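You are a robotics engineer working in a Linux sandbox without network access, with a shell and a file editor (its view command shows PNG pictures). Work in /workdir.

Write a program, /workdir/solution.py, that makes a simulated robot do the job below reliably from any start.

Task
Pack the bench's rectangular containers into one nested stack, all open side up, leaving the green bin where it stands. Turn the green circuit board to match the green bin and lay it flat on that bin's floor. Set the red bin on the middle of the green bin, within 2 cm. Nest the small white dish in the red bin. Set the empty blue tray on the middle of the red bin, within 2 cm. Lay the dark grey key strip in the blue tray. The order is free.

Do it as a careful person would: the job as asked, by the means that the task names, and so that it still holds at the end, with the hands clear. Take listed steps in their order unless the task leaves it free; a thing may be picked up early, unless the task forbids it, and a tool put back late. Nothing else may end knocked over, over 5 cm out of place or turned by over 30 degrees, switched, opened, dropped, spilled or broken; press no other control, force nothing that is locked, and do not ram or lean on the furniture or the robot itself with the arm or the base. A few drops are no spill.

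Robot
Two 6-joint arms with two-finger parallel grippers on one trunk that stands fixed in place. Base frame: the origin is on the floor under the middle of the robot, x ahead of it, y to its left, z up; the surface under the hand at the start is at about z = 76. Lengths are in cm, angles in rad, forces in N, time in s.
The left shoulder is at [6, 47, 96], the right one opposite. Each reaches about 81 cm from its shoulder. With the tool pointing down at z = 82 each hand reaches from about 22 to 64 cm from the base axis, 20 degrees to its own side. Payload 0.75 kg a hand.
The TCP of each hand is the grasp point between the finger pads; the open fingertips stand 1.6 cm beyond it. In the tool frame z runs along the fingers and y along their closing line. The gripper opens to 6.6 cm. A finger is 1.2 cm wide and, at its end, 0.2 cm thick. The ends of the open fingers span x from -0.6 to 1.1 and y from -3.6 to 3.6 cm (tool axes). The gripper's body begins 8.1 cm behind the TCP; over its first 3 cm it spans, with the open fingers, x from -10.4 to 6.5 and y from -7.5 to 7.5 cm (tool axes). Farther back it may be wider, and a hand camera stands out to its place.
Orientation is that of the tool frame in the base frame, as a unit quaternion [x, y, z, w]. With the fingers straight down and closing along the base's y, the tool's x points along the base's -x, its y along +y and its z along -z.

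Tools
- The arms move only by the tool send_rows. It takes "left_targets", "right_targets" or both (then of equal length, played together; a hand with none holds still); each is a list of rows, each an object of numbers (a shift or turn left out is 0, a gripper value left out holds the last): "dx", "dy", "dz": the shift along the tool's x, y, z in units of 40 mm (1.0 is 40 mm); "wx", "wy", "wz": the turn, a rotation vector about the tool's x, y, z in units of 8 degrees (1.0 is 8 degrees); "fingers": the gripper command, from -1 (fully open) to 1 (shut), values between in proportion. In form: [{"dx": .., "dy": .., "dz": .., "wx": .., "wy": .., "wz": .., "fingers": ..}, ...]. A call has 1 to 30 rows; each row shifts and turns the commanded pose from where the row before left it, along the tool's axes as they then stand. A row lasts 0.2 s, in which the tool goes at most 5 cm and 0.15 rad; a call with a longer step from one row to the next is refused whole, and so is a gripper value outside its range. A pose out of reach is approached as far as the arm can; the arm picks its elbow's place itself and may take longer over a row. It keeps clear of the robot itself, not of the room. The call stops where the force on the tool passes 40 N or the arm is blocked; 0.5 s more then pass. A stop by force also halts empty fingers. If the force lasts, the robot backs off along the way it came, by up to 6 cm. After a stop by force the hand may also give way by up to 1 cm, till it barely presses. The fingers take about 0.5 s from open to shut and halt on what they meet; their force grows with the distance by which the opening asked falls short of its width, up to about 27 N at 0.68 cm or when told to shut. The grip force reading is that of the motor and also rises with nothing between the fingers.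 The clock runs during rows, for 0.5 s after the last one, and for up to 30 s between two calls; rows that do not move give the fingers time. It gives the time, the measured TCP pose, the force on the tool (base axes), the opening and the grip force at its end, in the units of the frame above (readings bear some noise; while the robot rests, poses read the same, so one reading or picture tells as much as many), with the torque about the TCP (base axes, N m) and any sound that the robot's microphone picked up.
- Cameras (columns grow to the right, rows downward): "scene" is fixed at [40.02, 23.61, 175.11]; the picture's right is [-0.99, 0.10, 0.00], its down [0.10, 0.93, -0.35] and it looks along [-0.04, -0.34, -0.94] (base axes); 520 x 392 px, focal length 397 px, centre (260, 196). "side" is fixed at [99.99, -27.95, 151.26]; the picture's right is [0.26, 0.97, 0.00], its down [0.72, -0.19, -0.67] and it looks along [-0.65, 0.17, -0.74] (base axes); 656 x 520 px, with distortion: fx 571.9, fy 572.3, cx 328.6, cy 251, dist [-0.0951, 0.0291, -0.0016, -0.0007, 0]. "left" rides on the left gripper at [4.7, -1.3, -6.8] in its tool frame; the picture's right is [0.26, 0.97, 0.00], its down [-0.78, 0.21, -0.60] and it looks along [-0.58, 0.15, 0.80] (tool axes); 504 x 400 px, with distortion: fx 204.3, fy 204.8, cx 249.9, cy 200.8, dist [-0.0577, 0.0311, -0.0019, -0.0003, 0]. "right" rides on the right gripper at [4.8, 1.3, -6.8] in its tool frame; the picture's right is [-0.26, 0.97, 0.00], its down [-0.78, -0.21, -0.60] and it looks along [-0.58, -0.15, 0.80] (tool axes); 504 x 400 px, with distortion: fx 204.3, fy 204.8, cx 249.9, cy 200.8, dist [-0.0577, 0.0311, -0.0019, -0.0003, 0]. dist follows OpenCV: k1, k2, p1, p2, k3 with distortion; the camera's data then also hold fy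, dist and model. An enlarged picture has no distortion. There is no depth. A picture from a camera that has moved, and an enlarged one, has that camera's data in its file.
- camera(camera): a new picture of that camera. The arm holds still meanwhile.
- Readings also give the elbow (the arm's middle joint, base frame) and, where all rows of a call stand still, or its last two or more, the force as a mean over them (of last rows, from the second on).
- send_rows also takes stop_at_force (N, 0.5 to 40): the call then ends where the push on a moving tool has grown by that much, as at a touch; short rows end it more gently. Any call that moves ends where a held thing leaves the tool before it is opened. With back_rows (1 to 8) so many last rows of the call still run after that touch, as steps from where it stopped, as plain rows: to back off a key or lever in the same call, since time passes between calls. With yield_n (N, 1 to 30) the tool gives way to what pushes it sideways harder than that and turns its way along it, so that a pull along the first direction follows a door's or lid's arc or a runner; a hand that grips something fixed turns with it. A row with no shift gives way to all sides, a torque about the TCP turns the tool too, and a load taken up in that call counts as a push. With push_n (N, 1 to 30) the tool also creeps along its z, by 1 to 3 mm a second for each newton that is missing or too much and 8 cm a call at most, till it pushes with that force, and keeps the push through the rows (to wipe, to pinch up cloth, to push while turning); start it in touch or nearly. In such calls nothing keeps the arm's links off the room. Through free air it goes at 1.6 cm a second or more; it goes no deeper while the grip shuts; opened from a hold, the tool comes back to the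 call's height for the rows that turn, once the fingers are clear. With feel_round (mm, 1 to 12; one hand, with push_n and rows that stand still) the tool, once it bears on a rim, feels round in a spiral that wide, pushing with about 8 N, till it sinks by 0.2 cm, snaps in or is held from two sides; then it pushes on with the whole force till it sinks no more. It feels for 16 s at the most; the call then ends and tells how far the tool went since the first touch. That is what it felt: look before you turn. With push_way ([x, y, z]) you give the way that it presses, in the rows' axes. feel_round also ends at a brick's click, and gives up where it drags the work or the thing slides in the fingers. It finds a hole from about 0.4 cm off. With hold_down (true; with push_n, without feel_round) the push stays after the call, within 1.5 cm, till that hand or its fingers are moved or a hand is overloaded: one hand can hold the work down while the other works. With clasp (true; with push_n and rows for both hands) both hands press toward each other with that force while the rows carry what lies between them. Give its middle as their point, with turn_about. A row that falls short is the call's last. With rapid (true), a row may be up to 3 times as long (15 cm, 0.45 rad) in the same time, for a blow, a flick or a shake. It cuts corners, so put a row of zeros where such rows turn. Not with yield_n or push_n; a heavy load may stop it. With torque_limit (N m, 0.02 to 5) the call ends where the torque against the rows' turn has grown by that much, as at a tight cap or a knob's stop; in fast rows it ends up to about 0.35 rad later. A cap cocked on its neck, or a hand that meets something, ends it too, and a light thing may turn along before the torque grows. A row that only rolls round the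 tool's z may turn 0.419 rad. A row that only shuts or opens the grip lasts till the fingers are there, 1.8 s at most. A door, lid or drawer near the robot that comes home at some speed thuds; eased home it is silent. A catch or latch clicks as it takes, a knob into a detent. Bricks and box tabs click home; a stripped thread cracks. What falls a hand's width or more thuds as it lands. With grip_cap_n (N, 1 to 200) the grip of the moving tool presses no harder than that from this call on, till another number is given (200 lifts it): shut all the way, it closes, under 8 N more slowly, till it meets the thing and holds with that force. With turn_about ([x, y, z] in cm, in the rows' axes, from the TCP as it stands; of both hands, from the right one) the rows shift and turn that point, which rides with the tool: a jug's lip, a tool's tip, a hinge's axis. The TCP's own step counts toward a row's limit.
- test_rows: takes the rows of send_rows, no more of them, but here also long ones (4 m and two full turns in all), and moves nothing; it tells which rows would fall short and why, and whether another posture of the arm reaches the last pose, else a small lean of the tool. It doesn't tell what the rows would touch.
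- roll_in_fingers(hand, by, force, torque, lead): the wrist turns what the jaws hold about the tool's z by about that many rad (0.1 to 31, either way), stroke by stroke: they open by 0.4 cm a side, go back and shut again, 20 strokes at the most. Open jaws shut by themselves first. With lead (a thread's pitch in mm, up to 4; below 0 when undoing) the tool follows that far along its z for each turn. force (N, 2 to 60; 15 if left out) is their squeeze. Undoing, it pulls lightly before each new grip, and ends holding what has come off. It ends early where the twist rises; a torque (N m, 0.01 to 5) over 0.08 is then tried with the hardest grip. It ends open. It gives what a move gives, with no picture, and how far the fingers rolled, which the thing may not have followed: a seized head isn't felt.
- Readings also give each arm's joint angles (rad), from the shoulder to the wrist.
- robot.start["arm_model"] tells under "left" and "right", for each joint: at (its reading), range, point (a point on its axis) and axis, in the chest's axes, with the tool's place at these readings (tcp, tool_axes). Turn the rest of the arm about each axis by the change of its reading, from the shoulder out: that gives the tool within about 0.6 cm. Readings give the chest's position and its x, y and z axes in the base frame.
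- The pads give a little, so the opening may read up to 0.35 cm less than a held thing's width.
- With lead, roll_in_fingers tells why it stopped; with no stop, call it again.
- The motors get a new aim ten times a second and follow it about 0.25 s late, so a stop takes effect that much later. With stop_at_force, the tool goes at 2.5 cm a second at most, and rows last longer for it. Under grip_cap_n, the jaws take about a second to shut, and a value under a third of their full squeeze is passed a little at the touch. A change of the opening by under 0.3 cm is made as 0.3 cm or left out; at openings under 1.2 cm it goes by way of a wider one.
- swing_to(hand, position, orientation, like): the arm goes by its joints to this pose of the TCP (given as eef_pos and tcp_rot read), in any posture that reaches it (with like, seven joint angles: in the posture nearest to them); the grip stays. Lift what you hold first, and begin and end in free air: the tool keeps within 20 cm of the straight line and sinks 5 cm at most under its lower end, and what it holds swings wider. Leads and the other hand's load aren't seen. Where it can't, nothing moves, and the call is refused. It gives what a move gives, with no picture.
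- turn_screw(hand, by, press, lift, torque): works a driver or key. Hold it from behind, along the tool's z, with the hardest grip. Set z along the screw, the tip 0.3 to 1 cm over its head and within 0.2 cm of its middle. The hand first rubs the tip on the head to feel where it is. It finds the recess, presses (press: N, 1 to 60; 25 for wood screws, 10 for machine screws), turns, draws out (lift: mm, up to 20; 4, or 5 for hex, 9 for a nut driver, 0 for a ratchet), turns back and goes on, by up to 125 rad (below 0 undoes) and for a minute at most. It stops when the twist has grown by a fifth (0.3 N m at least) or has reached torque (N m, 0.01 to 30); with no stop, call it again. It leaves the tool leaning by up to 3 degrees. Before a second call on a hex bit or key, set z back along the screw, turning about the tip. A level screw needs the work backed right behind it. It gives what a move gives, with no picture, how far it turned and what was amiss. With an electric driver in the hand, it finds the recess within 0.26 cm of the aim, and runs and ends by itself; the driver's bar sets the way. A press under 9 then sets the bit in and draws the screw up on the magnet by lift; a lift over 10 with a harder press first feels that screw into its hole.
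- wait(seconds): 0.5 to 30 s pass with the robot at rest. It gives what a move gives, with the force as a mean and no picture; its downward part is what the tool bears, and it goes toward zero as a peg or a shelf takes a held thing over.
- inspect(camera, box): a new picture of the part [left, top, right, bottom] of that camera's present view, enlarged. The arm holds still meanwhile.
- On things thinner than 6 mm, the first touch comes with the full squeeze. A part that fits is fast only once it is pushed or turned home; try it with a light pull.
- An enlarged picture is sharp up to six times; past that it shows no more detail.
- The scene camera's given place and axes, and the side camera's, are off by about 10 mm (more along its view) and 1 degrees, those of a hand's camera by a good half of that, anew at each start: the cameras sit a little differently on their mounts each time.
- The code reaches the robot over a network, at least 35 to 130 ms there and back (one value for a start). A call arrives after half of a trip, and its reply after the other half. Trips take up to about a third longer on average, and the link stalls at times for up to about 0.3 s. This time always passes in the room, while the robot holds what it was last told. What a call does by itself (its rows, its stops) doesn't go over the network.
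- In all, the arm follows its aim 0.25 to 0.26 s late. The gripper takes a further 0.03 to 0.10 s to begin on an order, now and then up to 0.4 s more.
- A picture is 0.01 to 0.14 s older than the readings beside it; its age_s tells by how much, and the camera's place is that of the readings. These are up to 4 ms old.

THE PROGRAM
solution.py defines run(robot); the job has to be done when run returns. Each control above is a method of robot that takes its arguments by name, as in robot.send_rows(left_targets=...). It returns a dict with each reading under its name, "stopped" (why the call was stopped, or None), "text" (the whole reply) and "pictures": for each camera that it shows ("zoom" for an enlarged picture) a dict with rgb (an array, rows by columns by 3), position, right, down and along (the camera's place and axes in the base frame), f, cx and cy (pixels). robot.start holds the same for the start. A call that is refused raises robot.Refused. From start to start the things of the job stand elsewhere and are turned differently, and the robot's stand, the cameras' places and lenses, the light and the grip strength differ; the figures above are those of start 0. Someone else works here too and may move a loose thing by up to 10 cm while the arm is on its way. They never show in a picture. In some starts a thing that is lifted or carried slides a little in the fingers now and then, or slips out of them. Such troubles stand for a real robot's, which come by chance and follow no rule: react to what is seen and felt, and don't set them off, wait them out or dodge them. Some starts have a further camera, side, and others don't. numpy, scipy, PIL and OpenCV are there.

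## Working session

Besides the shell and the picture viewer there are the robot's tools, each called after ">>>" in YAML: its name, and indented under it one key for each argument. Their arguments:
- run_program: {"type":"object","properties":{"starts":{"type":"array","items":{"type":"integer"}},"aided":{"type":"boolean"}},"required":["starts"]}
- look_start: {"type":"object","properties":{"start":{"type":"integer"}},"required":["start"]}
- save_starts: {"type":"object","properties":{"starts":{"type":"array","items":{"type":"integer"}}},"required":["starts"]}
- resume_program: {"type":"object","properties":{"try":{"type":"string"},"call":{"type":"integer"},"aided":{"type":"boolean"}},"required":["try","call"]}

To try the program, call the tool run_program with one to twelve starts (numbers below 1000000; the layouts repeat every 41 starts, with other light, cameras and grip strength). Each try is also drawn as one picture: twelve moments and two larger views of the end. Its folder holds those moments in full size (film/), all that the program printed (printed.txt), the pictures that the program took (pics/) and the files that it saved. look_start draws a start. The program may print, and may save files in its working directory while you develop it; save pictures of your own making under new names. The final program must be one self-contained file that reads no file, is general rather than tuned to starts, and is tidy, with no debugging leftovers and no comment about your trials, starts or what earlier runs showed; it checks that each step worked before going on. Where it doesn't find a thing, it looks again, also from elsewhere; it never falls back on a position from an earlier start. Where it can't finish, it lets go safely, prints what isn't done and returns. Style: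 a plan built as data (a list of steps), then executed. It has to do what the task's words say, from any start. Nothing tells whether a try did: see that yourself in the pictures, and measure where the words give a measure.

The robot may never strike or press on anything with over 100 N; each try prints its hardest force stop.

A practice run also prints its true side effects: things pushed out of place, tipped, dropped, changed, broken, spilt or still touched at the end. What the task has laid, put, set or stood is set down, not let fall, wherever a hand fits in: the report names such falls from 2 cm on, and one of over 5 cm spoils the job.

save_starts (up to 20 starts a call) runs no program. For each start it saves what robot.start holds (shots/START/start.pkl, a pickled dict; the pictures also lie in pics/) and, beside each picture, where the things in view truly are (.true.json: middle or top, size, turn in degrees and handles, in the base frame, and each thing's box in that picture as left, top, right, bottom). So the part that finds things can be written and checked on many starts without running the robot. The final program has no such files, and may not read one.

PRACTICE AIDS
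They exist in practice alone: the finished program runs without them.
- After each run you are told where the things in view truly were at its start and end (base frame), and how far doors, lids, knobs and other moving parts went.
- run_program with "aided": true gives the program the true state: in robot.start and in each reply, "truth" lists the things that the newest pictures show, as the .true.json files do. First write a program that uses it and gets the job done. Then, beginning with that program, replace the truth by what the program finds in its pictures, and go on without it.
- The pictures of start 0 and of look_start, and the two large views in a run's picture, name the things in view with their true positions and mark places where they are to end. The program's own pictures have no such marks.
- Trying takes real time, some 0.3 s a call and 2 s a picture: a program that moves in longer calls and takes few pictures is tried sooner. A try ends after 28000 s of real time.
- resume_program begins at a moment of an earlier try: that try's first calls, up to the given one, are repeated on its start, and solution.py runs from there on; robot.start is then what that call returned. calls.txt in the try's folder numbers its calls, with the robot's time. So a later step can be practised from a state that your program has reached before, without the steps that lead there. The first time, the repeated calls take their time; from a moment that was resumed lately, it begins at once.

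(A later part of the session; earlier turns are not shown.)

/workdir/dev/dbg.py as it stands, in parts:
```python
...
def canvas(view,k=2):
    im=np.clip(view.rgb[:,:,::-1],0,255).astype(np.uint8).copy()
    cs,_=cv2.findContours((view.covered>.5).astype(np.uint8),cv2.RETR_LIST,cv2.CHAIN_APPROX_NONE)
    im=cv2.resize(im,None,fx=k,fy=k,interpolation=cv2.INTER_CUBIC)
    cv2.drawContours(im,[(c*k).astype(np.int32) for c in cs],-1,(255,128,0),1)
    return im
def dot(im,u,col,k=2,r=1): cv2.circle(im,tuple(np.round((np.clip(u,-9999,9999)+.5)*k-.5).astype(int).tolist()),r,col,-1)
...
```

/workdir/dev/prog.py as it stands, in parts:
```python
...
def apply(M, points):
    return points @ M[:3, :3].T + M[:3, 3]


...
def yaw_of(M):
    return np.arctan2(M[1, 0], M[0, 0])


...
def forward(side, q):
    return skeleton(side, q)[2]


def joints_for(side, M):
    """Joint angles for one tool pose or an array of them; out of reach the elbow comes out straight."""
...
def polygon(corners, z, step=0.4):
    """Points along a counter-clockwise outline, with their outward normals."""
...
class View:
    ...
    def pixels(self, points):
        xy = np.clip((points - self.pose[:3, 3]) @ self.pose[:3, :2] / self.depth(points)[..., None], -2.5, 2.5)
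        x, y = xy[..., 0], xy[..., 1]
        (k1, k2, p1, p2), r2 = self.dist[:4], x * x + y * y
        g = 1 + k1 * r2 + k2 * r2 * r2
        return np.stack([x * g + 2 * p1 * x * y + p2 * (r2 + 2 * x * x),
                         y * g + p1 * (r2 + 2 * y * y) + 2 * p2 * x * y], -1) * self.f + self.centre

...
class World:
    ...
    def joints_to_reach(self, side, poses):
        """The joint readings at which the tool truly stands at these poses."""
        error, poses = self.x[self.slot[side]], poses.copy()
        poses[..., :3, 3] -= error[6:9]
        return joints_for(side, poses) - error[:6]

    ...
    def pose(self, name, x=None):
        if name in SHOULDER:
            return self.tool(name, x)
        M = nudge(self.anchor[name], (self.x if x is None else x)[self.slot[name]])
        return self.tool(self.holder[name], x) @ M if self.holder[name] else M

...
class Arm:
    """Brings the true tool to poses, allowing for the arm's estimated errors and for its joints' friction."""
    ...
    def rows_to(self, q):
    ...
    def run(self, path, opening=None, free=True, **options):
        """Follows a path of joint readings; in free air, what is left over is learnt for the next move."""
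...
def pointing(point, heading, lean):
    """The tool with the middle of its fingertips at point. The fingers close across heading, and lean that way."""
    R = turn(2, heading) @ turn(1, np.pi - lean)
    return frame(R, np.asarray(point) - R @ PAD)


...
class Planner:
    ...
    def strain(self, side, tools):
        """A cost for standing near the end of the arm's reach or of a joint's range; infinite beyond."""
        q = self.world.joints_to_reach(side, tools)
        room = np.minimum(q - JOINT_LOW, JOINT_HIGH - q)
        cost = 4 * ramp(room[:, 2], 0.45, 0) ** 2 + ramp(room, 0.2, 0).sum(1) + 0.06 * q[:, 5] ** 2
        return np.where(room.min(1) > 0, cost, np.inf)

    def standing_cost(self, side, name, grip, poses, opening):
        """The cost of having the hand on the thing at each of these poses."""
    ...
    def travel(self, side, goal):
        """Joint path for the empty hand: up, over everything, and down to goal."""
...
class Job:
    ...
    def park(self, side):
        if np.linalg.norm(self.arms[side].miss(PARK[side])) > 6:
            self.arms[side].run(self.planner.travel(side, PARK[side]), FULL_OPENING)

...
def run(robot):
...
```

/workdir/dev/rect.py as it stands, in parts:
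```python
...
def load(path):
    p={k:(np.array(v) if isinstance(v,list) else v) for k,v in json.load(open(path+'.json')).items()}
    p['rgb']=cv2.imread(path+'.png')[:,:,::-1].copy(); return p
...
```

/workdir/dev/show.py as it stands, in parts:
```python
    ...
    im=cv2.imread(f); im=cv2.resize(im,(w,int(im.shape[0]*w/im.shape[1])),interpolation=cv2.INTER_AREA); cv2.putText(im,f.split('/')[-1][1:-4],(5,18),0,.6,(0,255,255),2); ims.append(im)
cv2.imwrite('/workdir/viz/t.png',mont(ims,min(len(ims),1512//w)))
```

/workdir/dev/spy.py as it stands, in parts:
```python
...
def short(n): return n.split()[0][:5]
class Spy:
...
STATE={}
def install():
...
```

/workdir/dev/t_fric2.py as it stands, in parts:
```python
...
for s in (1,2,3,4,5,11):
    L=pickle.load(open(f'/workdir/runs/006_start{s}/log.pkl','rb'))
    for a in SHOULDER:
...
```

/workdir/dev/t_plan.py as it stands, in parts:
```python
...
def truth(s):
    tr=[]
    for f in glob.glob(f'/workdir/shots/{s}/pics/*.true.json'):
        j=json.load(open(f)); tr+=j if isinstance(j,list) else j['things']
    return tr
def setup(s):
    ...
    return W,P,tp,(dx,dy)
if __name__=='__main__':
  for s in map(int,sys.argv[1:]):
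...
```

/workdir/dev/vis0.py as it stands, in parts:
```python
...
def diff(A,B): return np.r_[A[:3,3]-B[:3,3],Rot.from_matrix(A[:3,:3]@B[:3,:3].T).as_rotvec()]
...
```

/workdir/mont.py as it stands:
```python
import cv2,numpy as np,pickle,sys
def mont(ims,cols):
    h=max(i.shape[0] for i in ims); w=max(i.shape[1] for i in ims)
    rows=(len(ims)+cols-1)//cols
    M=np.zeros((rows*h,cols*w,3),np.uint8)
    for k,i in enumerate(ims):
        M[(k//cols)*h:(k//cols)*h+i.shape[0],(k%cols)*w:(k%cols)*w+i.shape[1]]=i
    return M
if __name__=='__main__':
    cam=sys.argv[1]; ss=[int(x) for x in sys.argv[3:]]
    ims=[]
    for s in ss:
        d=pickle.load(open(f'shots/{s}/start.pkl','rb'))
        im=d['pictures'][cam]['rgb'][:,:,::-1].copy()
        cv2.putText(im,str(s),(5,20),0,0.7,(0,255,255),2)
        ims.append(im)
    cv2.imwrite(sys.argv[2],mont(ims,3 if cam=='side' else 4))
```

```bash
cd /workdir; wc -l dev/parts/*.py dev/prog.py; ls runs; head -c 4200 runs/008_start0/printed.txt
```

```text
   120 dev/parts/10_geometry.py
   175 dev/parts/20_shapes.py
   162 dev/parts/30_vision.py
   162 dev/parts/40_world.py
    92 dev/parts/50_arm.py
   207 dev/parts/60_planner.py
   195 dev/parts/70_job.py
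  1113 dev/prog.py
  2226 total
004_start0
005_start0
006_start1
006_start11
006_start2
006_start3
006_start4
006_start5
007_start0
008_start0
[8] right: red v0.8 s0.74 m2 d2.32 | green v0.5 s0.38 m2 d0.30 | blue v0.3 s0.30 m0 d0.15
[10] right: red v0.9 s0.45 m2 d0.13 | green v0.8 s0.53 m1 d0.09 | blue v0.7 s0.53 m0 d0.09 | white v0.5 s0.69 m0 d0.06
[13] left: green v0.8 s0.42 m1 d1.57 | blue v0.9 s0.35 m3 d0.18 | white v0.7 s0.36 m1 d0.13 | red v0.4 s0.36 m1 d0.10 | key v0.5 s0.72 m0 d0.02
[15] left: blue v0.8 s0.47 m4 d0.67 | green v0.5 s0.37 m7 d0.28 | circu v1.0 s0.46 m2 d0.30 | red v0.5 s0.22 m9 d0.31
   check the circuit board in the green bin [ 0.69 37.84  0.01] 0.3617457132698983 48.88622823966768
plan the circuit board in the green bin 7.8 left None [34.5 -6.  76. ] [[-0.0, -0.14, -0.99], [5.08, -0.84, 1.99]]
[17] left: circu v1.0 s0.70 m2 d0.31
[19] left: circu v0.8 s0.77 m1 d0.06
   gripped 0.58 [ 0.    0.15 -0.03]
[23] left: circu v0.8 s0.62 m0 d0.12
[24] scene: blue v0.5 s0.53 m1 d0.05 | green v0.4 s0.53 m2 d0.04 | key v0.3 s0.85 m0 d0.02
   held [ 0.04  0.07 -0.04 -0.01 -0.01 -0.  ] 0.58
   down [-0.22  0.17 -1.08]
[33] left: blue v0.6 s0.52 m4 d0.43 | circu v1.0 s0.59 m1 d0.39
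   check the circuit board in the green bin [-16.05  14.65   0.76] 1.5637652806944975 -89.77167695836896
plan the circuit board in the green bin 1.9 right 37 False [[-0.0, -0.0, -1.0], [5.08, -1.07, 1.9]]
[36] right: blue v0.9 s0.56 m9 d0.63 | circu v1.0 s0.50 m4 d0.28 | key v0.6 s0.59 m4 d0.24
[38] right: blue v0.5 s0.50 m2 d0.10 | circu v0.9 s0.53 m0 d0.02
   gripped 0.58 [-0.17 -0.36 -0.35]
[45] right: green v0.5 s0.66 m5 d0.37 | circu v0.8 s0.80 m2 d0.40 | key v0.5 s0.79 m0 d0.06
[46] scene: green v0.5 s0.51 m3 d0.14 | blue v0.4 s0.72 m2 d0.09 | red v0.2 s0.52 m1 d0.03 | key v1.0 s0.85 m0 d0.02
   held [ 0.09 -0.01  0.33 -0.    0.02 -0.  ] 0.58
   down [-0.33 -0.39 -1.  ]
[56] right: green v0.6 s0.57 m1 d0.07 | circu v1.0 s0.74 m0 d0.15 | blue v0.4 s0.61 m0 d0.02 | key v0.4 s0.80 m0 d0.03
   check the circuit board in the green bin [0.63 0.38 0.79] 0.8248047603974439 0.08198698872762006
   check the white dish in the red bin [-18.36  -2.8    0.04] 0.3518255408543343 30.450731304582387
plan the white dish in the red bin 0.7 right 0 False [[0.0, 0.0, -1.0], [4.15, 0.37, 2.15]]
[58] right: white v0.9 s0.84 m1 d0.15 | red v0.4 s0.49 m2 d0.20 | key v1.0 s0.75 m0 d0.03
[60] right: white v0.7 s0.84 m1 d0.05 | red v0.2 s0.31 m0 d0.03 | key v0.4 s0.71 m0 d0.01
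   gripped 0.2 [ 0.03  0.01 -0.01]
[65] right: red v0.3 s0.88 m3 d0.27 | white v0.5 s0.87 m0 d0.10
[66] scene: red v0.7 s0.43 m2 d0.02 | green v0.4 s0.69 m1 d0.04 | circu v0.6 s0.83 m0 d0.04 | white v0.4 s0.85 m0 d0.04 | key v0.3 s0.86 m0 d0.00
   held [ 0.11 -0.03  0.04 -0.    0.   -0.  ] 0.2
   down [-0.12  0.07 -0.48]
[75] right: white v0.9 s0.78 m2 d0.57 | blue v0.5 s0.55 m0 d0.09 | red v0.5 s0.82 m1 d0.09 | green v0.4 s0.57 m1 d0.06 | circu v0.3 s0.48 m0 d0.04
   check the white dish in the red bin [-0.43 -0.01  0.32] 0.6285289372268414 -0.7745795980310884
   check the red bin on the green bin [  2.83 -14.3   -0.13] 0.9879584476930908 0.2825226626415517
plan the red bin on the green bin 0.1 right 0 False [[0.0, 0.0, -1.0], [0.37, -5.4, 4.8]]
[77] right: red v0.5 s0.79 m3 d0.18 | white v0.9 s0.67 m4 d0.16
[79] right: white v0.8 s0.74 m1 d0.05 | red v0.4 s0.86 m0 d0.02
   gripped 0.23 [-0.01  0.04 -0.06]
[84] right: white v0.6 s0.72 m0 d0.08
[85] scene: red v0.8 s0.73 m1 d0.34 | green v0.6 s0.26 m0 d0.01 | white v0.7 s0.74 m0 d0.07 | blue v0.4 s0.71 m0 d0.03 | key v1.0 s0.86 m0 d0.01
   held [ 0.01 -0.04 -0.23  0.03  0.    0.  ] 0.23
   down [-0.23 -0.03 -0.82]
[92] right: red v0.5 s0.80 m1 d0.42 | white v0.9 s0.66 m0 d0.07 | green v0.5 s0.00 m0 d0.00
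   check the red bin on the green bin [ 0.03 -0.07  6.2 ] 0.5899377371572555 9.017621974481568
   check the blue tray on the red bin [ 5.97 12.74 -6.11] 0.7375660328464891 -10.695639518011424
plan the blue tray on the red bin 4.0 right 2 False [[0.0, 0.0, -1.0], [-7.9, 0.37, 2.15]]
[94] right: blue v0.8 s0.27 m2 d0.17
Traceback (most recent call last):
  File "s
```

View /workdir/runs/008_start0/film.png

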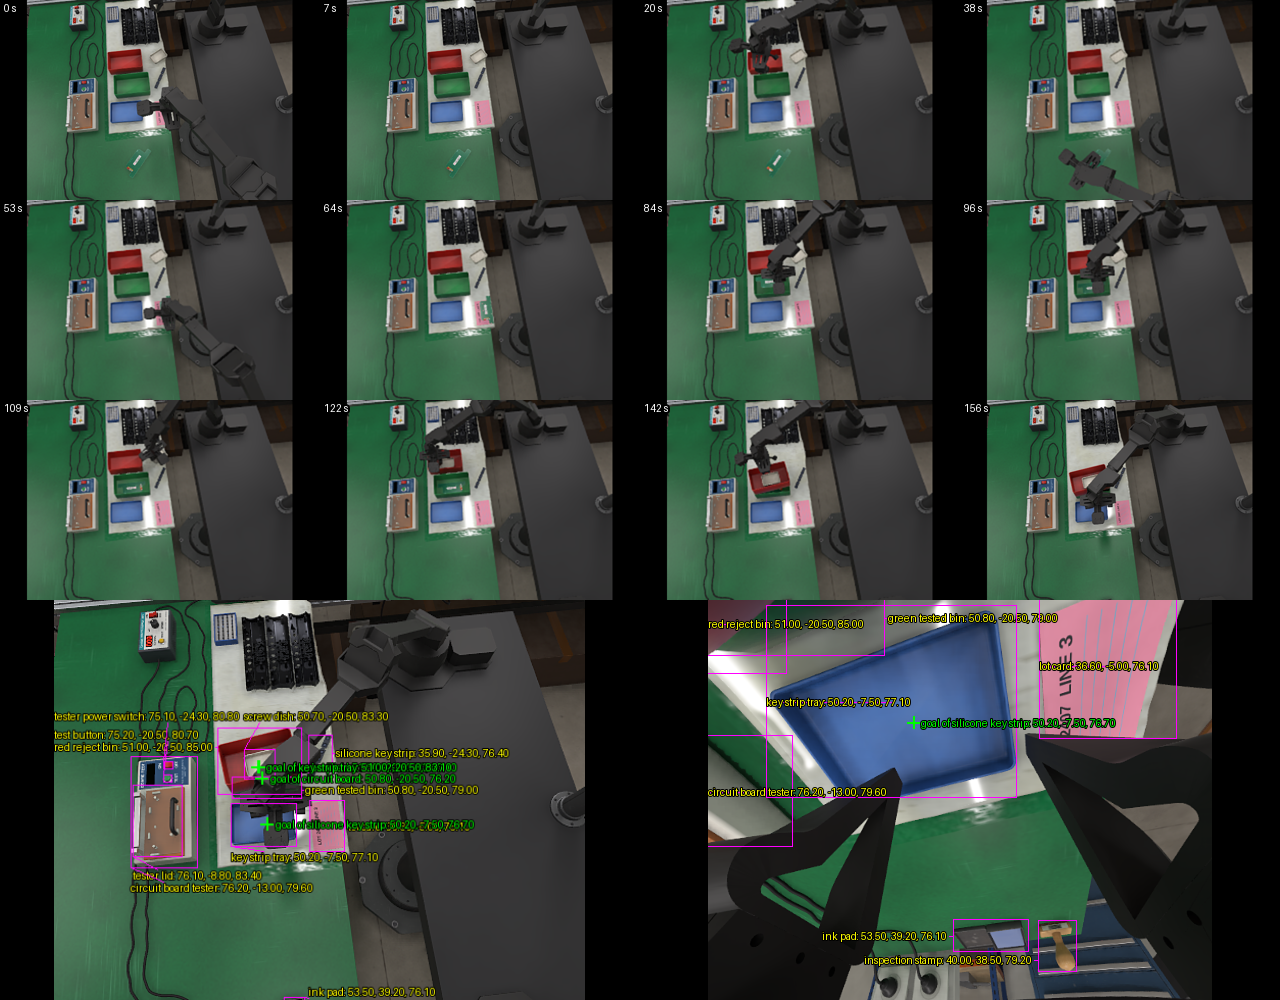

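```bash
cd /workdir/dev; cat > replay.py <<'E'
from spy import *
import glob
class End(BaseException): pass
class Replay:
    class Refused(Exception): pass
    def __init__(s,run):
        s.dir=sorted(glob.glob(f'/workdir/runs/{run}*'))[0]; s.L=pickle.load(open(s.dir+'/log.pkl','rb')); s.start=s.L[0][2]; s.i=0
    def __getattr__(s,k):
        def call(**kw):
            s.i+=1
            if s.i>=len(s.L): raise End('log over')
            if s.L[s.i][0]!=k: raise End(f'diverged at {s.i}: {k} vs {s.L[s.i][0]}')
            return s.L[s.i][2]
        return call
def replay(run):
    os.makedirs('/tmp/replay',exist_ok=True); os.chdir('/tmp/replay')
    for f in glob.glob('*.jpg'): os.remove(f)
    R=Spy(Replay(run)); STATE['robot']=R
    try: prog.run(R)
    except (End,Trouble) as e: print('END',e)
if __name__=='__main__':
    install(); replay(sys.argv[1])
E
cat > t_r1.py <<'E'
from replay import *
import io,contextlib
out=[]
snd=prog.Arm.send
def send(a,rows,**k):
    w0=getattr(a,'lastq',a.world.q[a.side]).copy(); snd(a,rows,**k); q=a.world.q[a.side]; a.lastq=q.copy()
    out.append(f"[{STATE['robot'].n}] {a.side[0]} n{len(rows):2d} dq {((q-w0)*1e3).round().astype(int)} miss {((a.wanted-q)*1e3).round().astype(int)} way {a.way.round(1)[:3]} tool {(forward(a.side,a.wanted)-forward(a.side,q))[:3,3]}")
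prog.Arm.send=send
ti=prog.Job.take_in
def take_in(j,v):
    r=ti(j,v); R=STATE['robot']; W=j.world
    out.append(f'[{R.n}] {v.camera} zerr '+' '.join(f"{short(n)} {W.pose(n)[2,3]-R.truth[n][2,3]:.2f}" for n in r)); return r
prog.Job.take_in=take_in
with contextlib.redirect_stdout(io.StringIO()): replay(sys.argv[1])
print('\n'.join(out))
E
python t_r1.py 008 | sed -n 4,62p
```

```text
[8] right zerr red -0.05 green 0.01 blue -0.03
[9] r n12 dq [ 303  -27   97   18 -160  755] miss [ -1   0 -17  -2   9   1] way [ 1. -1.  1.] tool [ 0.13 -0.    0.54]
[10] right zerr red -0.02 green 0.01 blue -0.05 white 0.01
[11] r n20 dq [-987 -905  942    4   32 -804] miss [  8   6 -15  -9  11  10] way [-1. -1.  1.] tool [ 0.12 -0.03  0.27]
[12] l n19 dq [-593  961 -978   34 -519  -98] miss [ 15   2   7 -18  -2  17] way [-1.  1. -1.] tool [ 0.41  0.47 -0.41]
[13] left zerr green 0.03 blue -0.08 white -0.02 red 0.00 key 0.03
[14] l n12 dq [ 283   46 -217  -21  622  732] miss [ 0 -1  1 11  2 -1] way [ 1.  1. -1.] tool [0.08 0.22 0.02]
[15] left zerr blue -0.02 green -0.00 circu 0.46 red 0.01
[16] l n10 dq [ 101  102  400  -41 -549 -449] miss [ 2  4 -7  3  3 -4] way [1. 1. 1.] tool [0.16 0.09 0.01]
[17] left zerr circu 0.36
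[18] l n 5 dq [  1 101 -14   4 -76  -4] miss [-1 -5  9 -2 -8  1] way [ 1.  1. -1.] tool [-0.08 -0.05  0.03]
[19] left zerr circu 0.35
[20] l n 4 dq [  0  21  12  -5 -37   1] miss [-1  1 -2  2  2 -1] way [-0.1  1.   1. ] tool [-0.02 -0.02 -0.03]
[21] l n 3 dq [-2 -1  2 -4 -6  1] miss [ 0  2 -4  6  8 -1] way [-0.1  1.   1. ] tool [-0.    0.15 -0.03]
[22] l n21 dq [ -571    -9   -87   198   164 -1373] miss [  0   1   0 -14   2   5] way [-1.  1. -1.] tool [-0.28 -0.06 -0.09]
[23] left zerr circu 0.44
[24] scene zerr blue -0.02 green -0.01 key 0.00
[25] l n 2 dq [  2   2  -4 -33   6  15] miss [ 4 -1  2 -1  1  8] way [ 1.  1. -1.] tool [ 0.12  0.16 -0.  ]
[26] l n 2 dq [ 4 -1  8 -4 -1 13] miss [ 0  0 -6  3  3 -5] way [1.  0.3 0.3] tool [ 0.09 -0.1   0.17]
[27] l n 2 dq [  0   1 -10   3   7  -4] miss [-1 -1  4 -1 -5 -1] way [ 0.7  0.4 -1. ] tool [-0.05 -0.01 -0.07]
[28] l n 3 dq [  1  15  13   1 -28   1] miss [-1  3 -3 -1 -1 -5] way [0.3 1.  1. ] tool [-0.04 -0.1  -0.06]
[29] l n 5 dq [ -1  17  -1   6 -29 -10] miss [ 0 18  3 -4 -8  0] way [-0.6  1.   1. ] tool [-0.22  0.16 -1.07]
[30] l n 3 dq [ 0  1 -3  0  1  0] miss [  0  16   6  -4 -10   0] way [-0.6  1.   1. ] tool [-0.22  0.2  -1.07]
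[31] l n 9 dq [   0 -103  -80  -12  184   22] miss [ 0 -6 10  3 -6  2] way [-0.6 -1.  -1. ] tool [0.03 0.11 0.05]
[32] l n 3 dq [ 1  0 -5 -4  3  0] miss [-1  0  5  4 -3  0] way [-0.6 -1.  -1. ] tool [ 0.    0.09 -0.16]
[33] left zerr blue 0.00 circu 0.37
[34] l n20 dq [  780 -1148   987  -121   250  1158] miss [-10   6 -21  15  16 -12] way [ 1. -1.  1.] tool [0.19 0.   0.49]
[35] r n30 dq [1471 1161 -865  -49 -303 1129] miss [ -7  -4  15  22 -14 -13] way [1. 1. 1.] tool [-0.08 -0.1  -0.26]
[36] right zerr blue 0.02 circu 0.49 key -0.06
[37] r n 5 dq [ -17   61   59   29 -120  -17] miss [ 0 -1  3 -2 -7 -1] way [-1.  1.  1.] tool [ 0.06  0.03 -0.02]
[38] right zerr blue 0.02 circu 0.49
[39] r n 2 dq [ -3  -1  16   4 -18  -5] miss [  1   0 -14  -2  13   2] way [-1.   0.6  1. ] tool [0.08 0.17 0.39]
[40] r n 2 dq [  0  -1 -23  -1  18   0] miss [ 1  1  9  0 -5  2] way [-0.3  0.5 -1. ] tool [-0.16 -0.11 -0.29]
[41] r n 2 dq [  1   0  19  -3 -14   3] miss [  0   1 -10   3   9  -1] way [0.6 1.  1. ] tool [0.01 0.16 0.24]
[42] r n 3 dq [  1  28 -20   1 -10   2] miss [  0  -1  17   2 -15  -2] way [ 0.9  1.  -1. ] tool [-0.12 -0.18 -0.38]
[43] r n 3 dq [  0   0   1   4 -11   0] miss [ 0 -2 16 -2 -4 -3] way [ 0.9  1.  -1. ] tool [-0.17 -0.36 -0.35]
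[44] r n26 dq [ -392  -318   324    15    29 -1962] miss [-3 -3 10 -3 -6 -8] way [-1. -1.  1.] tool [-0.01 -0.27 -0.12]
[45] right zerr green 0.01 circu 0.63 key -0.06
[46] scene zerr green 0.02 blue 0.03 red 0.03 key -0.06
[47] r n 2 dq [ -8 -11  18  11 -20 -22] miss [-2 -1  4 -1 -8  1] way [-1. -1.  1.] tool [ 0.1  -0.05 -0.06]
[48] r n 8 dq [  -4  100   54    4 -166   -4] miss [ 3  6  2 -5 -1  4] way [-1.  1.  1.] tool [-0.14 -0.04 -0.32]
[49] r n 2 dq [  0   3   8  -5 -10   3] miss [ 3  3 -6  0  9  2] way [0.7 1.  1. ] tool [-0.07  0.12  0.04]
[50] r n 2 dq [  3   6 -15  -1  15   4] miss [-1 -3  9  2 -6 -2] way [ 1.  1. -1.] tool [-0.12 -0.08 -0.06]
[51] r n 2 dq [  1  -2  20  -1 -12  -1] miss [ -2  -1 -11   3   6  -1] way [ 0.6 -1.   1. ] tool [0.28 0.14 0.34]
[52] r n 5 dq [  0  19 -14   5 -31  -5] miss [-2 16  9 -3 -6  3] way [-0.6  1.  -1. ] tool [-0.34 -0.39 -1.  ]
[53] r n 3 dq [ -1   9  -1   0 -10   3] miss [-1  7 10 -3  4  1] way [-0.6  1.  -1. ] tool [-0.43 -0.39 -0.61]
[54] r n 9 dq [   0 -132  -64    4  197    0] miss [ 0 -1  5 -5 -5  2] way [-0.1 -1.  -1. ] tool [ 0.   -0.11 -0.1 ]
[55] r n 3 dq [-1 -3 -2  3  1 -3] miss [ 1  3  2 -3 -1  3] way [-0.1 -1.  -1. ] tool [-0.05 -0.06 -0.2 ]
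[56] right zerr green 0.03 circu 0.41 blue 0.03 key -0.07
[57] r n13 dq [-258 -384  676  -16 -274 -791] miss [ 2 12 -8  1  8  6] way [-1.  1.  1.] tool [-0.03  0.09 -0.25]
[58] right zerr white -0.03 red 0.05 key -0.07
[59] r n 5 dq [   5  132   28    1 -152   12] miss [-1 -1  4 -2 -2 -6] way [1. 1. 1.] tool [-0.07 -0.1  -0.04]
[60] right zerr white -0.02 red 0.05 key -0.07
[61] r n 2 dq [ 2  0  2 -7 -3  2] miss [-3 -1  1  5  0 -7] way [0.8 0.3 1. ] tool [-0.01 -0.04  0.01]
[62] r n 5 dq [ -6  59  10  14 -68 -19] miss [ 3  1 -1 -9 -1 12] way [-1.  1.  1.] tool [ 0.02  0.02 -0.02]
[63] r n 3 dq [0 0 0 0 0 0] miss [ 3  1 -1 -9  0 12] way [-1.  1.  1.] tool [ 0.03  0.02 -0.01]
[64] r n19 dq [-112  343 -983    9  636  414] miss [ 0 -6  6 -8 -4  9] way [-1.  1. -1.] tool [ 0.   -0.16  0.16]
[65] right zerr red 0.05 white 0.11
[66] scene zerr red 0.04 green 0.02 circu 0.35 white 0.08 key -0.06
```

```bash
cd /workdir; cp solution.py dev/sol_dev.py; cat > solution.py <<'E'
import sys; sys.path.insert(0,'/workdir/dev')
from spy import *
def run(robot):
    J=Job(robot); W=J.world; rng=np.random.default_rng(0); out=[]
    J.park('left'); A=J.arms['right']
    for G in (pointing([52,-20,90],.5,0.1),pointing([38,-36,86],-.6,0)):
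        A.run(J.planner.travel('right',G)); A.lag=lambda q: np.zeros(6); q=joints_for('right',A.aim); q0=q.copy()
        for i in range(70):
            size=rng.choice([.004,.01,.02,.05])
            d=rng.uniform(-1,1,6)*size*np.array([1,2,1,1,1,1])*(rng.random(6)<.8)-0.1*(q-q0)*(size>.01)
            if i%7==6: d*=0
            q=q+d; A.send(A.rows_to(q)+[{}]); out.append((q.copy(),W.q['right'].copy()))
        del A.lag; A.wanted=W.q['right'].copy()
    pickle.dump(out,open('steps.pkl','wb'))
E
cat > dev/t_conn.py <<'E'
from replay import *
import io,contextlib
ims=[]; ti=prog.Job.take_in
def take_in(j,v):
    r=ti(j,v); n=STATE['robot'].n
    if n in (17,19,33,36,38,56):
        M=j.world.pose('circuit board'); k=8; im=canvas(v,k)
        for z,col in ((.16,(255,255,0)),(.66,(0,255,255)),(.96,(255,0,255))):
            for u in v.pixels(apply(M,polygon([(5.43,.42),(4.73,.42),(4.73,-1.85),(5.43,-1.85)],z,.1)[0])): dot(im,u,col,k)
        c=(v.pixels(apply(M,np.array([5,-.5,.5])))*k).astype(int); im=cv2.copyMakeBorder(im,250,250,250,250,0); ims.append(im[c[1]:c[1]+500,c[0]:c[0]+500])
    return r
prog.Job.take_in=take_in
with contextlib.redirect_stdout(io.StringIO()): replay('008')
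cv2.imwrite('/workdir/viz/t.png',mont(ims,3))
E
cd dev; python t_conn.py
```

```text
(no output)
```

>>> run_program:
  starts: [0,1]
  aided: true

```text
start 0: the program ran to its end; ended at 149 s after 143 calls; force stops 0; side effects: none; picture: runs/009_start0/film.png
truly, at the start (base frame, cm): circuit board middle [51.5, 16.9, 75.8], turned 49.0 degrees; green tested bin top [50.8, -20.5, 76.2], turned 90.0 degrees; red reject bin middle [53.5, -34.8, 79.0], turned -90.0 degrees; green tested bin middle [50.8, -20.5, 79.0], turned 90.0 degrees; screw dish middle [35.3, -37.6, 76.9], turned -149.0 degrees; red reject bin top [53.5, -34.8, 76.2], turned -90.0 degrees; key strip tray middle [54.8, -7.2, 77.1], turned -92.0 degrees; silicone key strip middle [35.9, -24.3, 76.4], turned 62.0 degrees; key strip tray top [54.8, -7.2, 76.2], turned -92.0 degrees; lot card middle [36.6, -5.0, 76.1], turned -90.0 degrees; panel housing middle [36.9, -59.9, 77.5], turned -90.0 degrees; panel housing middle [43.9, -59.9, 77.5], turned -90.0 degrees; panel housing middle [51.0, -60.2, 77.5], turned -90.0 degrees; inspection stamp middle [40.0, 38.5, 79.2], turned 0.0 degrees
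truly, at the end (base frame, cm): circuit board middle [51.5, 16.9, 75.8], turned 49.0 degrees; green tested bin top [50.8, -20.5, 76.2], turned 90.0 degrees; red reject bin middle [53.5, -34.8, 79.0], turned -90.0 degrees; green tested bin middle [50.8, -20.5, 79.0], turned 90.0 degrees; screw dish middle [35.3, -37.6, 76.9], turned -149.0 degrees; red reject bin top [53.5, -34.8, 76.2], turned -90.0 degrees; key strip tray middle [54.8, -7.2, 77.1], turned -92.0 degrees; silicone key strip middle [35.9, -24.3, 76.4], turned 62.0 degrees; key strip tray top [54.8, -7.2, 76.2], turned -92.0 degrees; panel housing middle [36.9, -59.9, 77.5], turned -90.0 degrees; panel housing middle [43.9, -59.9, 77.5], turned -90.0 degrees; panel housing middle [51.0, -60.2, 77.5], turned -90.0 degrees; inspection stamp middle [40.0, 38.5, 79.2], turned 0.0 degrees; lot card middle [36.6, -5.0, 76.1], turned -90.0 degrees; ink pad middle [53.5, 39.2, 76.1], turned -90.0 degrees; tester power switch middle [75.1, -24.3, 80.8], turned to -12.0 degrees (shut -12.0, open 12.0)
truly, parts that move: test button slides from 0 (shut) to 4 (open) mm: -0 at the start, -0 to -0 on the way, -0 at the end; tester power switch turns from -12 (shut) to 12 (open) degrees: -12 at the start, -12 to -12 on the way, -12 at the end; tester lid turns from 0 (shut) to 100 (open) degrees: -0 at the start, -0 to -0 on the way, -0 at the end

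start 1: the program ran to its end; ended at 152 s after 143 calls; force stops 0; side effects: none; picture: runs/009_start1/film.png
truly, at the start (base frame, cm): circuit board middle [36.5, 6.0, 75.8], turned 22.0 degrees; green tested bin top [50.8, -24.7, 76.2], turned -99.0 degrees; red reject bin middle [47.8, -44.4, 79.0], turned -90.0 degrees; green tested bin middle [50.8, -24.7, 79.0], turned -99.0 degrees; screw dish middle [30.9, -40.4, 76.9], turned 159.0 degrees; red reject bin top [47.8, -44.4, 76.2], turned -90.0 degrees; key strip tray middle [51.5, -9.8, 77.1], turned -92.0 degrees; silicone key strip middle [31.6, -23.0, 76.4], turned 145.0 degrees; key strip tray top [51.5, -9.8, 76.2], turned -92.0 degrees; lot card middle [31.6, -10.0, 76.1], turned -90.0 degrees; panel housing middle [31.9, -64.9, 77.5], turned -90.0 degrees; panel housing middle [38.9, -64.9, 77.5], turned -90.0 degrees; panel housing middle [46.0, -65.2, 77.5], turned -90.0 degrees; inspection stamp middle [35.0, 33.5, 79.2], turned 0.0 degrees
truly, at the end (base frame, cm): circuit board middle [36.5, 6.0, 75.8], turned 22.0 degrees; green tested bin top [50.8, -24.7, 76.2], turned -99.0 degrees; red reject bin middle [47.8, -44.4, 79.0], turned -90.0 degrees; green tested bin middle [50.8, -24.7, 79.0], turned -99.0 degrees; screw dish middle [30.9, -40.4, 76.9], turned 159.0 degrees; red reject bin top [47.8, -44.4, 76.2], turned -90.0 degrees; key strip tray middle [51.5, -9.8, 77.1], turned -92.0 degrees; silicone key strip middle [31.6, -23.0, 76.4], turned 145.0 degrees; key strip tray top [51.5, -9.8, 76.2], turned -92.0 degrees; inspection stamp middle [35.0, 33.5, 79.2], turned 0.0 degrees; panel housing middle [38.9, -64.9, 77.5], turned -90.0 degrees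; panel housing middle [31.9, -64.9, 77.5], turned -90.0 degrees; panel housing middle [46.0, -65.2, 77.5], turned -90.0 degrees; lot card middle [31.6, -10.0, 76.1], turned -90.0 degrees; tester power switch middle [70.1, -29.3, 80.8], turned to -12.0 degrees (shut -12.0, open 12.0); ink pad middle [48.5, 34.2, 76.1], turned -90.0 degrees
truly, parts that move: tester lid turns from 0 (shut) to 100 (open) degrees: -0 at the start, -0 to -0 on the way, -0 at the end; test button slides from 0 (shut) to 4 (open) mm: -0 at the start, -0 to -0 on the way, -0 at the end; tester power switch turns from -12 (shut) to 12 (open) degrees: -12 at the start, -12 to -12 on the way, -12 at the end
```

View /workdir/viz/t.png

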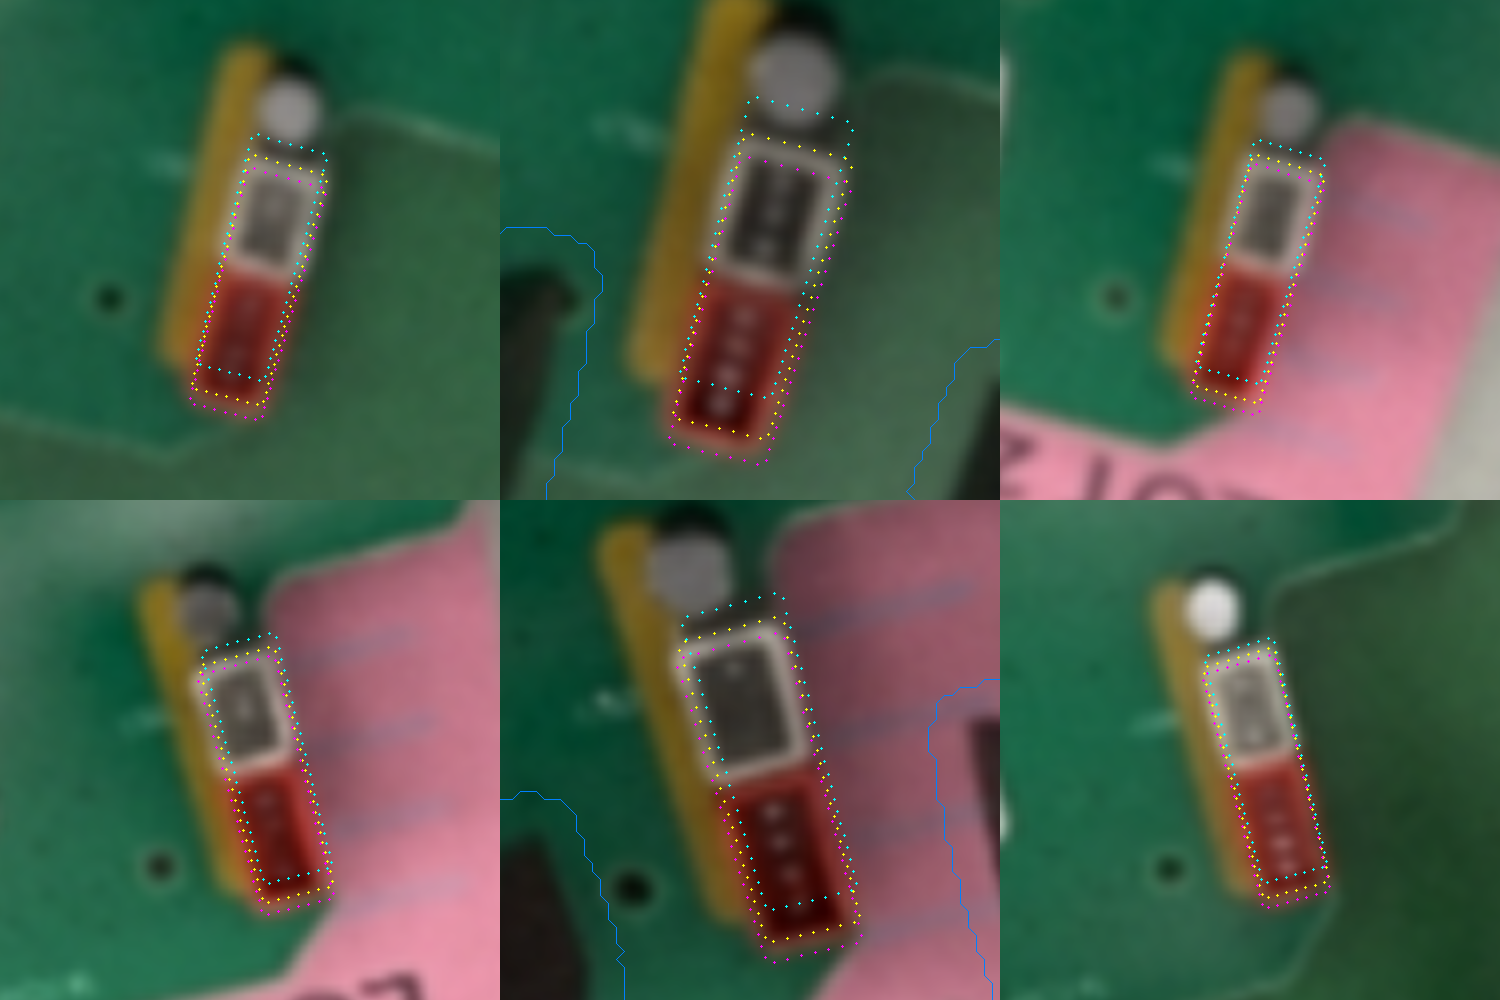

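```bash
cd /workdir/dev; cat > t_steps.py <<'E'
from dbg import *
from scipy.optimize import least_squares
for s in (0,1):
    D=pickle.load(open(f'/workdir/runs/009_start{s}/steps.pkl','rb'))
    for part in (0,1):
        c=np.array([d[0] for d in D[70*part:70*part+70]])*1e3; q=np.array([d[1] for d in D[70*part:70*part+70]])*1e3
        if s==0 and part==0:
            for j in (1,2,4):
                print('joint',j,' '.join(f'{a:.0f}>{b:.0f}({e:.0f})' for a,b,e in zip(np.diff(c[:,j]),np.diff(q[:,j]),(c-q)[1:,j])))
        line=f'{s}.{part}'
        for j in range(6):
            e=(c-q)[:,j]; dc=np.diff(c[:,j])
            def pred(h): 
                # play operator one step ahead, bias fitted
                return lambda b: np.clip(e[:-1]+dc,b-h,b+h)
            best=min((np.sqrt(np.mean((pred(h)(b)-e[1:])**2)),h,b) for h in np.arange(0,30,.5) for b in np.arange(-40,30,1.))
            line+=f' | rms {best[0]:.1f} h {best[1]} b {best[2]:.0f}'
        print(line)
E
python t_steps.py
```

```text
joint 1 28>-1(-14) 103>82(7) 0>4(3) 15>16(2) -46>-5(-39) 0>0(-39) 0>-2(-37) 5>1(-33) 10>-2(-20) -11>-1(-30) 0>1(-31) 0>-0(-31) 0>-0(-31) 18>0(-13) 13>3(-3) 30>27(0) 0>-0(1) -34>1(-35) 35>-1(2) 0>0(2) -6>0(-4) -1>1(-6) -88>-43(-51) 2>-5(-44) 20>-1(-23) 3>-1(-19) 0>-0(-19) 18>2(-3) -88>-46(-45) -2>-1(-47) 21>0(-25) -76>-59(-43) 8>-1(-34) 0>-0(-34) 12>0(-22) 7>1(-16) 33>12(5) -2>4(-1) 25>22(2) 4>5(1) 0>-1(2) -3>1(-2) 60>54(4) -41>-0(-37) -15>-7(-45) -13>-16(-42) -7>-7(-41) 0>-1(-41) 2>-1(-38) -24>-20(-41) 4>-3(-33) 72>41(-2) 0>-1(-1) -11>2(-15) 0>-0(-15) 45>27(3) 88>88(3) -85>-35(-47) -3>-5(-45) 48>3(0) -3>0(-4) 0>1(-4) -3>1(-9) -69>-29(-48) -26>-32(-42) -28>-26(-44) 0>-2(-42) 26>0(-16) 0>0(-16)
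joint 2 -13>-6(-3) 20>9(8) 1>0(9) -9>-1(1) 0>-1(2) 0>-1(3) 9>5(7) 3>6(4) 0>4(1) -8>-9(2) 0>-2(5) 1>-0(6) 0>-1(7) 9>8(7) -32>-32(7) -29>-25(3) -2>0(1) 12>6(7) -9>2(-4) 0>-1(-4) 0>-1(-3) 0>-2(-1) -6>-19(12) 14>8(18) -33>-14(-1) -1>1(-4) 0>0(-4) 27>11(12) -44>-32(-0) 0>-13(13) 22>33(2) -43>-36(-4) 3>0(-2) 0>-2(1) 19>8(11) 0>8(4) 13>11(6) -1>0(5) -8>-0(-3) 8>-2(8) 0>2(6) 2>-1(9) 44>45(8) -24>-14(-2) -8>-13(3) -5>-2(0) 9>1(7) 0>1(7) -1>3(3) 48>42(8) -3>6(-1) -31>-39(7) -3>1(3) 2>-4(9) 0>1(8) -5>4(-2) 27>14(11) 3>2(11) 2>2(12) 2>3(11) 3>4(10) 0>-1(10) 4>-2(16) 20>20(16) -17>3(-4) 17>1(13) 0>2(10) -8>-1(3) 0>-1(4)
joint 4 -2>1(-3) 15>10(2) 2>6(-2) -7>-6(-3) -5>-6(-2) 0>1(-4) 0>-1(-2) 0>-2(-0) -9>-6(-3) 0>2(-5) 3>2(-4) 2>0(-3) 0>1(-3) 7>2(2) -5>7(-10) 6>2(-5) -1>0(-6) 4>1(-3) 7>2(1) 0>0(1) -8>-6(-1) 0>1(-2) -7>2(-12) 9>1(-5) -27>-23(-9) 4>-2(-3) 0>-2(-1) -22>-15(-8) -32>-31(-8) -4>1(-13) 11>-0(-2) 51>49(-0) 3>1(2) 0>6(-4) 15>17(-6) 1>-4(-1) -21>-18(-3) -9>-4(-8) 2>-4(-2) -3>1(-6) 0>-1(-4) 4>2(-3) -2>2(-6) -2>-2(-7) -7>-3(-10) 15>1(4) 0>2(1) 0>-0(1) -2>-2(1) -25>-19(-6) 2>-1(-3) 38>39(-4) -5>-2(-7) -3>-4(-6) 0>-1(-6) -34>-32(-7) 44>37(-0) -5>4(-9) -4>-2(-11) 21>14(-3) 3>0(-0) 0>2(-2) -3>1(-6) -48>-41(-14) -1>-9(-6) 12>9(-3) -2>1(-5) -22>-16(-12) 0>1(-12)
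0.0 | rms 0.9 h 3.0 b -2 | rms 1.9 h 23.5 b -21 | rms 3.8 h 4.5 b 5 | rms 1.8 h 2.0 b 6 | rms 2.8 h 3.5 b -4 | rms 2.2 h 2.5 b -2
0.1 | rms 1.2 h 3.5 b -2 | rms 1.5 h 17.0 b -7 | rms 1.7 h 5.5 b 1 | rms 2.4 h 2.5 b 6 | rms 2.4 h 5.0 b 1 | rms 3.3 h 2.5 b -5
1.0 | rms 1.2 h 2.5 b -1 | rms 1.7 h 20.0 b -20 | rms 3.2 h 6.0 b 5 | rms 1.9 h 2.5 b 6 | rms 3.0 h 3.5 b -5 | rms 2.3 h 2.5 b -3
1.1 | rms 1.7 h 2.5 b -2 | rms 1.7 h 14.5 b -6 | rms 2.4 h 8.0 b -1 | rms 2.2 h 3.0 b 4 | rms 3.4 h 5.0 b 1 | rms 2.9 h 3.5 b -3
```

```bash
cd /workdir/dev; cp sol_dev.py ../solution.py; cat > t_p2.py <<'E'
from t_plan import *
for s in (9,11,35):
    W,P,tp,off=setup(s); n='circuit board'; M=W.pose(n); print(s,M[:3,3],yaw_of(M)/DEG,'conn',apply(M,np.array([5.08,-.7,0])),'tray',tp['blue tray'][:2,3])
    for g in GRIPS[n][::2]:
        t=(M@g.tool)[None]; q=W.joints_to_reach('left',t)[0]
        c=P.standing_cost('left',n,g,M[None],g.opening)[0]
        if q[2]>.4: print('  ',q,P.strain('left',t),c)
E
python t_p2.py
```

```text
9 [58.  15.  75.3] -21.0 conn [62.49 12.53 75.3 ] tray [52.5 -9.6]
11 [58.1 14.3 75.3] -35.0 conn [61.86 10.81 75.3 ] tray [49.5 -2.4]
35 [47.3 13.2 75.3] 12.0 conn [52.41 13.57 75.3 ] tray [54.  0.]
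   [-0.42  0.8   1.52 -1.04  0.64 -1.39] [0.12] inf
   [-0.46  0.8   1.44 -0.74  0.67 -1.7 ] [0.17] 1.026658414038616
   [-0.5   0.82  1.35 -0.47  0.75 -1.97] [0.23] 0.25165110440115823
   [-0.54  0.86  1.23 -0.26  0.88 -2.17] [0.28] 0.29357726823806557
   [-0.58  0.92  1.08 -0.11  1.04 -2.31] [0.32] 0.32475688328812646
   [-0.62  1.01  0.9   0.    1.24 -2.4 ] [1.25] 1.2512715034502342
   [-0.65  1.14  0.63  0.09  1.48 -2.45] [inf] inf
   [-0.66  1.19  0.53  0.09  1.53  0.69] [inf] inf
   [-0.63  1.03  0.84 -0.    1.27  0.73] [1.47] 1.5305713126285108
   [-0.59  0.94  1.04 -0.11  1.07  0.82] [0.12] 0.12485404031017625
   [-0.55  0.87  1.2  -0.26  0.9   0.95] [0.05] 0.0542786479534389
   [-0.51  0.82  1.32 -0.46  0.76  1.14] [0.08] 0.07864538299953547
   [-0.47  0.8   1.42 -0.72  0.67  1.41] [0.12] 0.11876181663166441
   [-0.43  0.8   1.5  -1.02  0.65  1.72] [0.18] 2.3897778821702804
```

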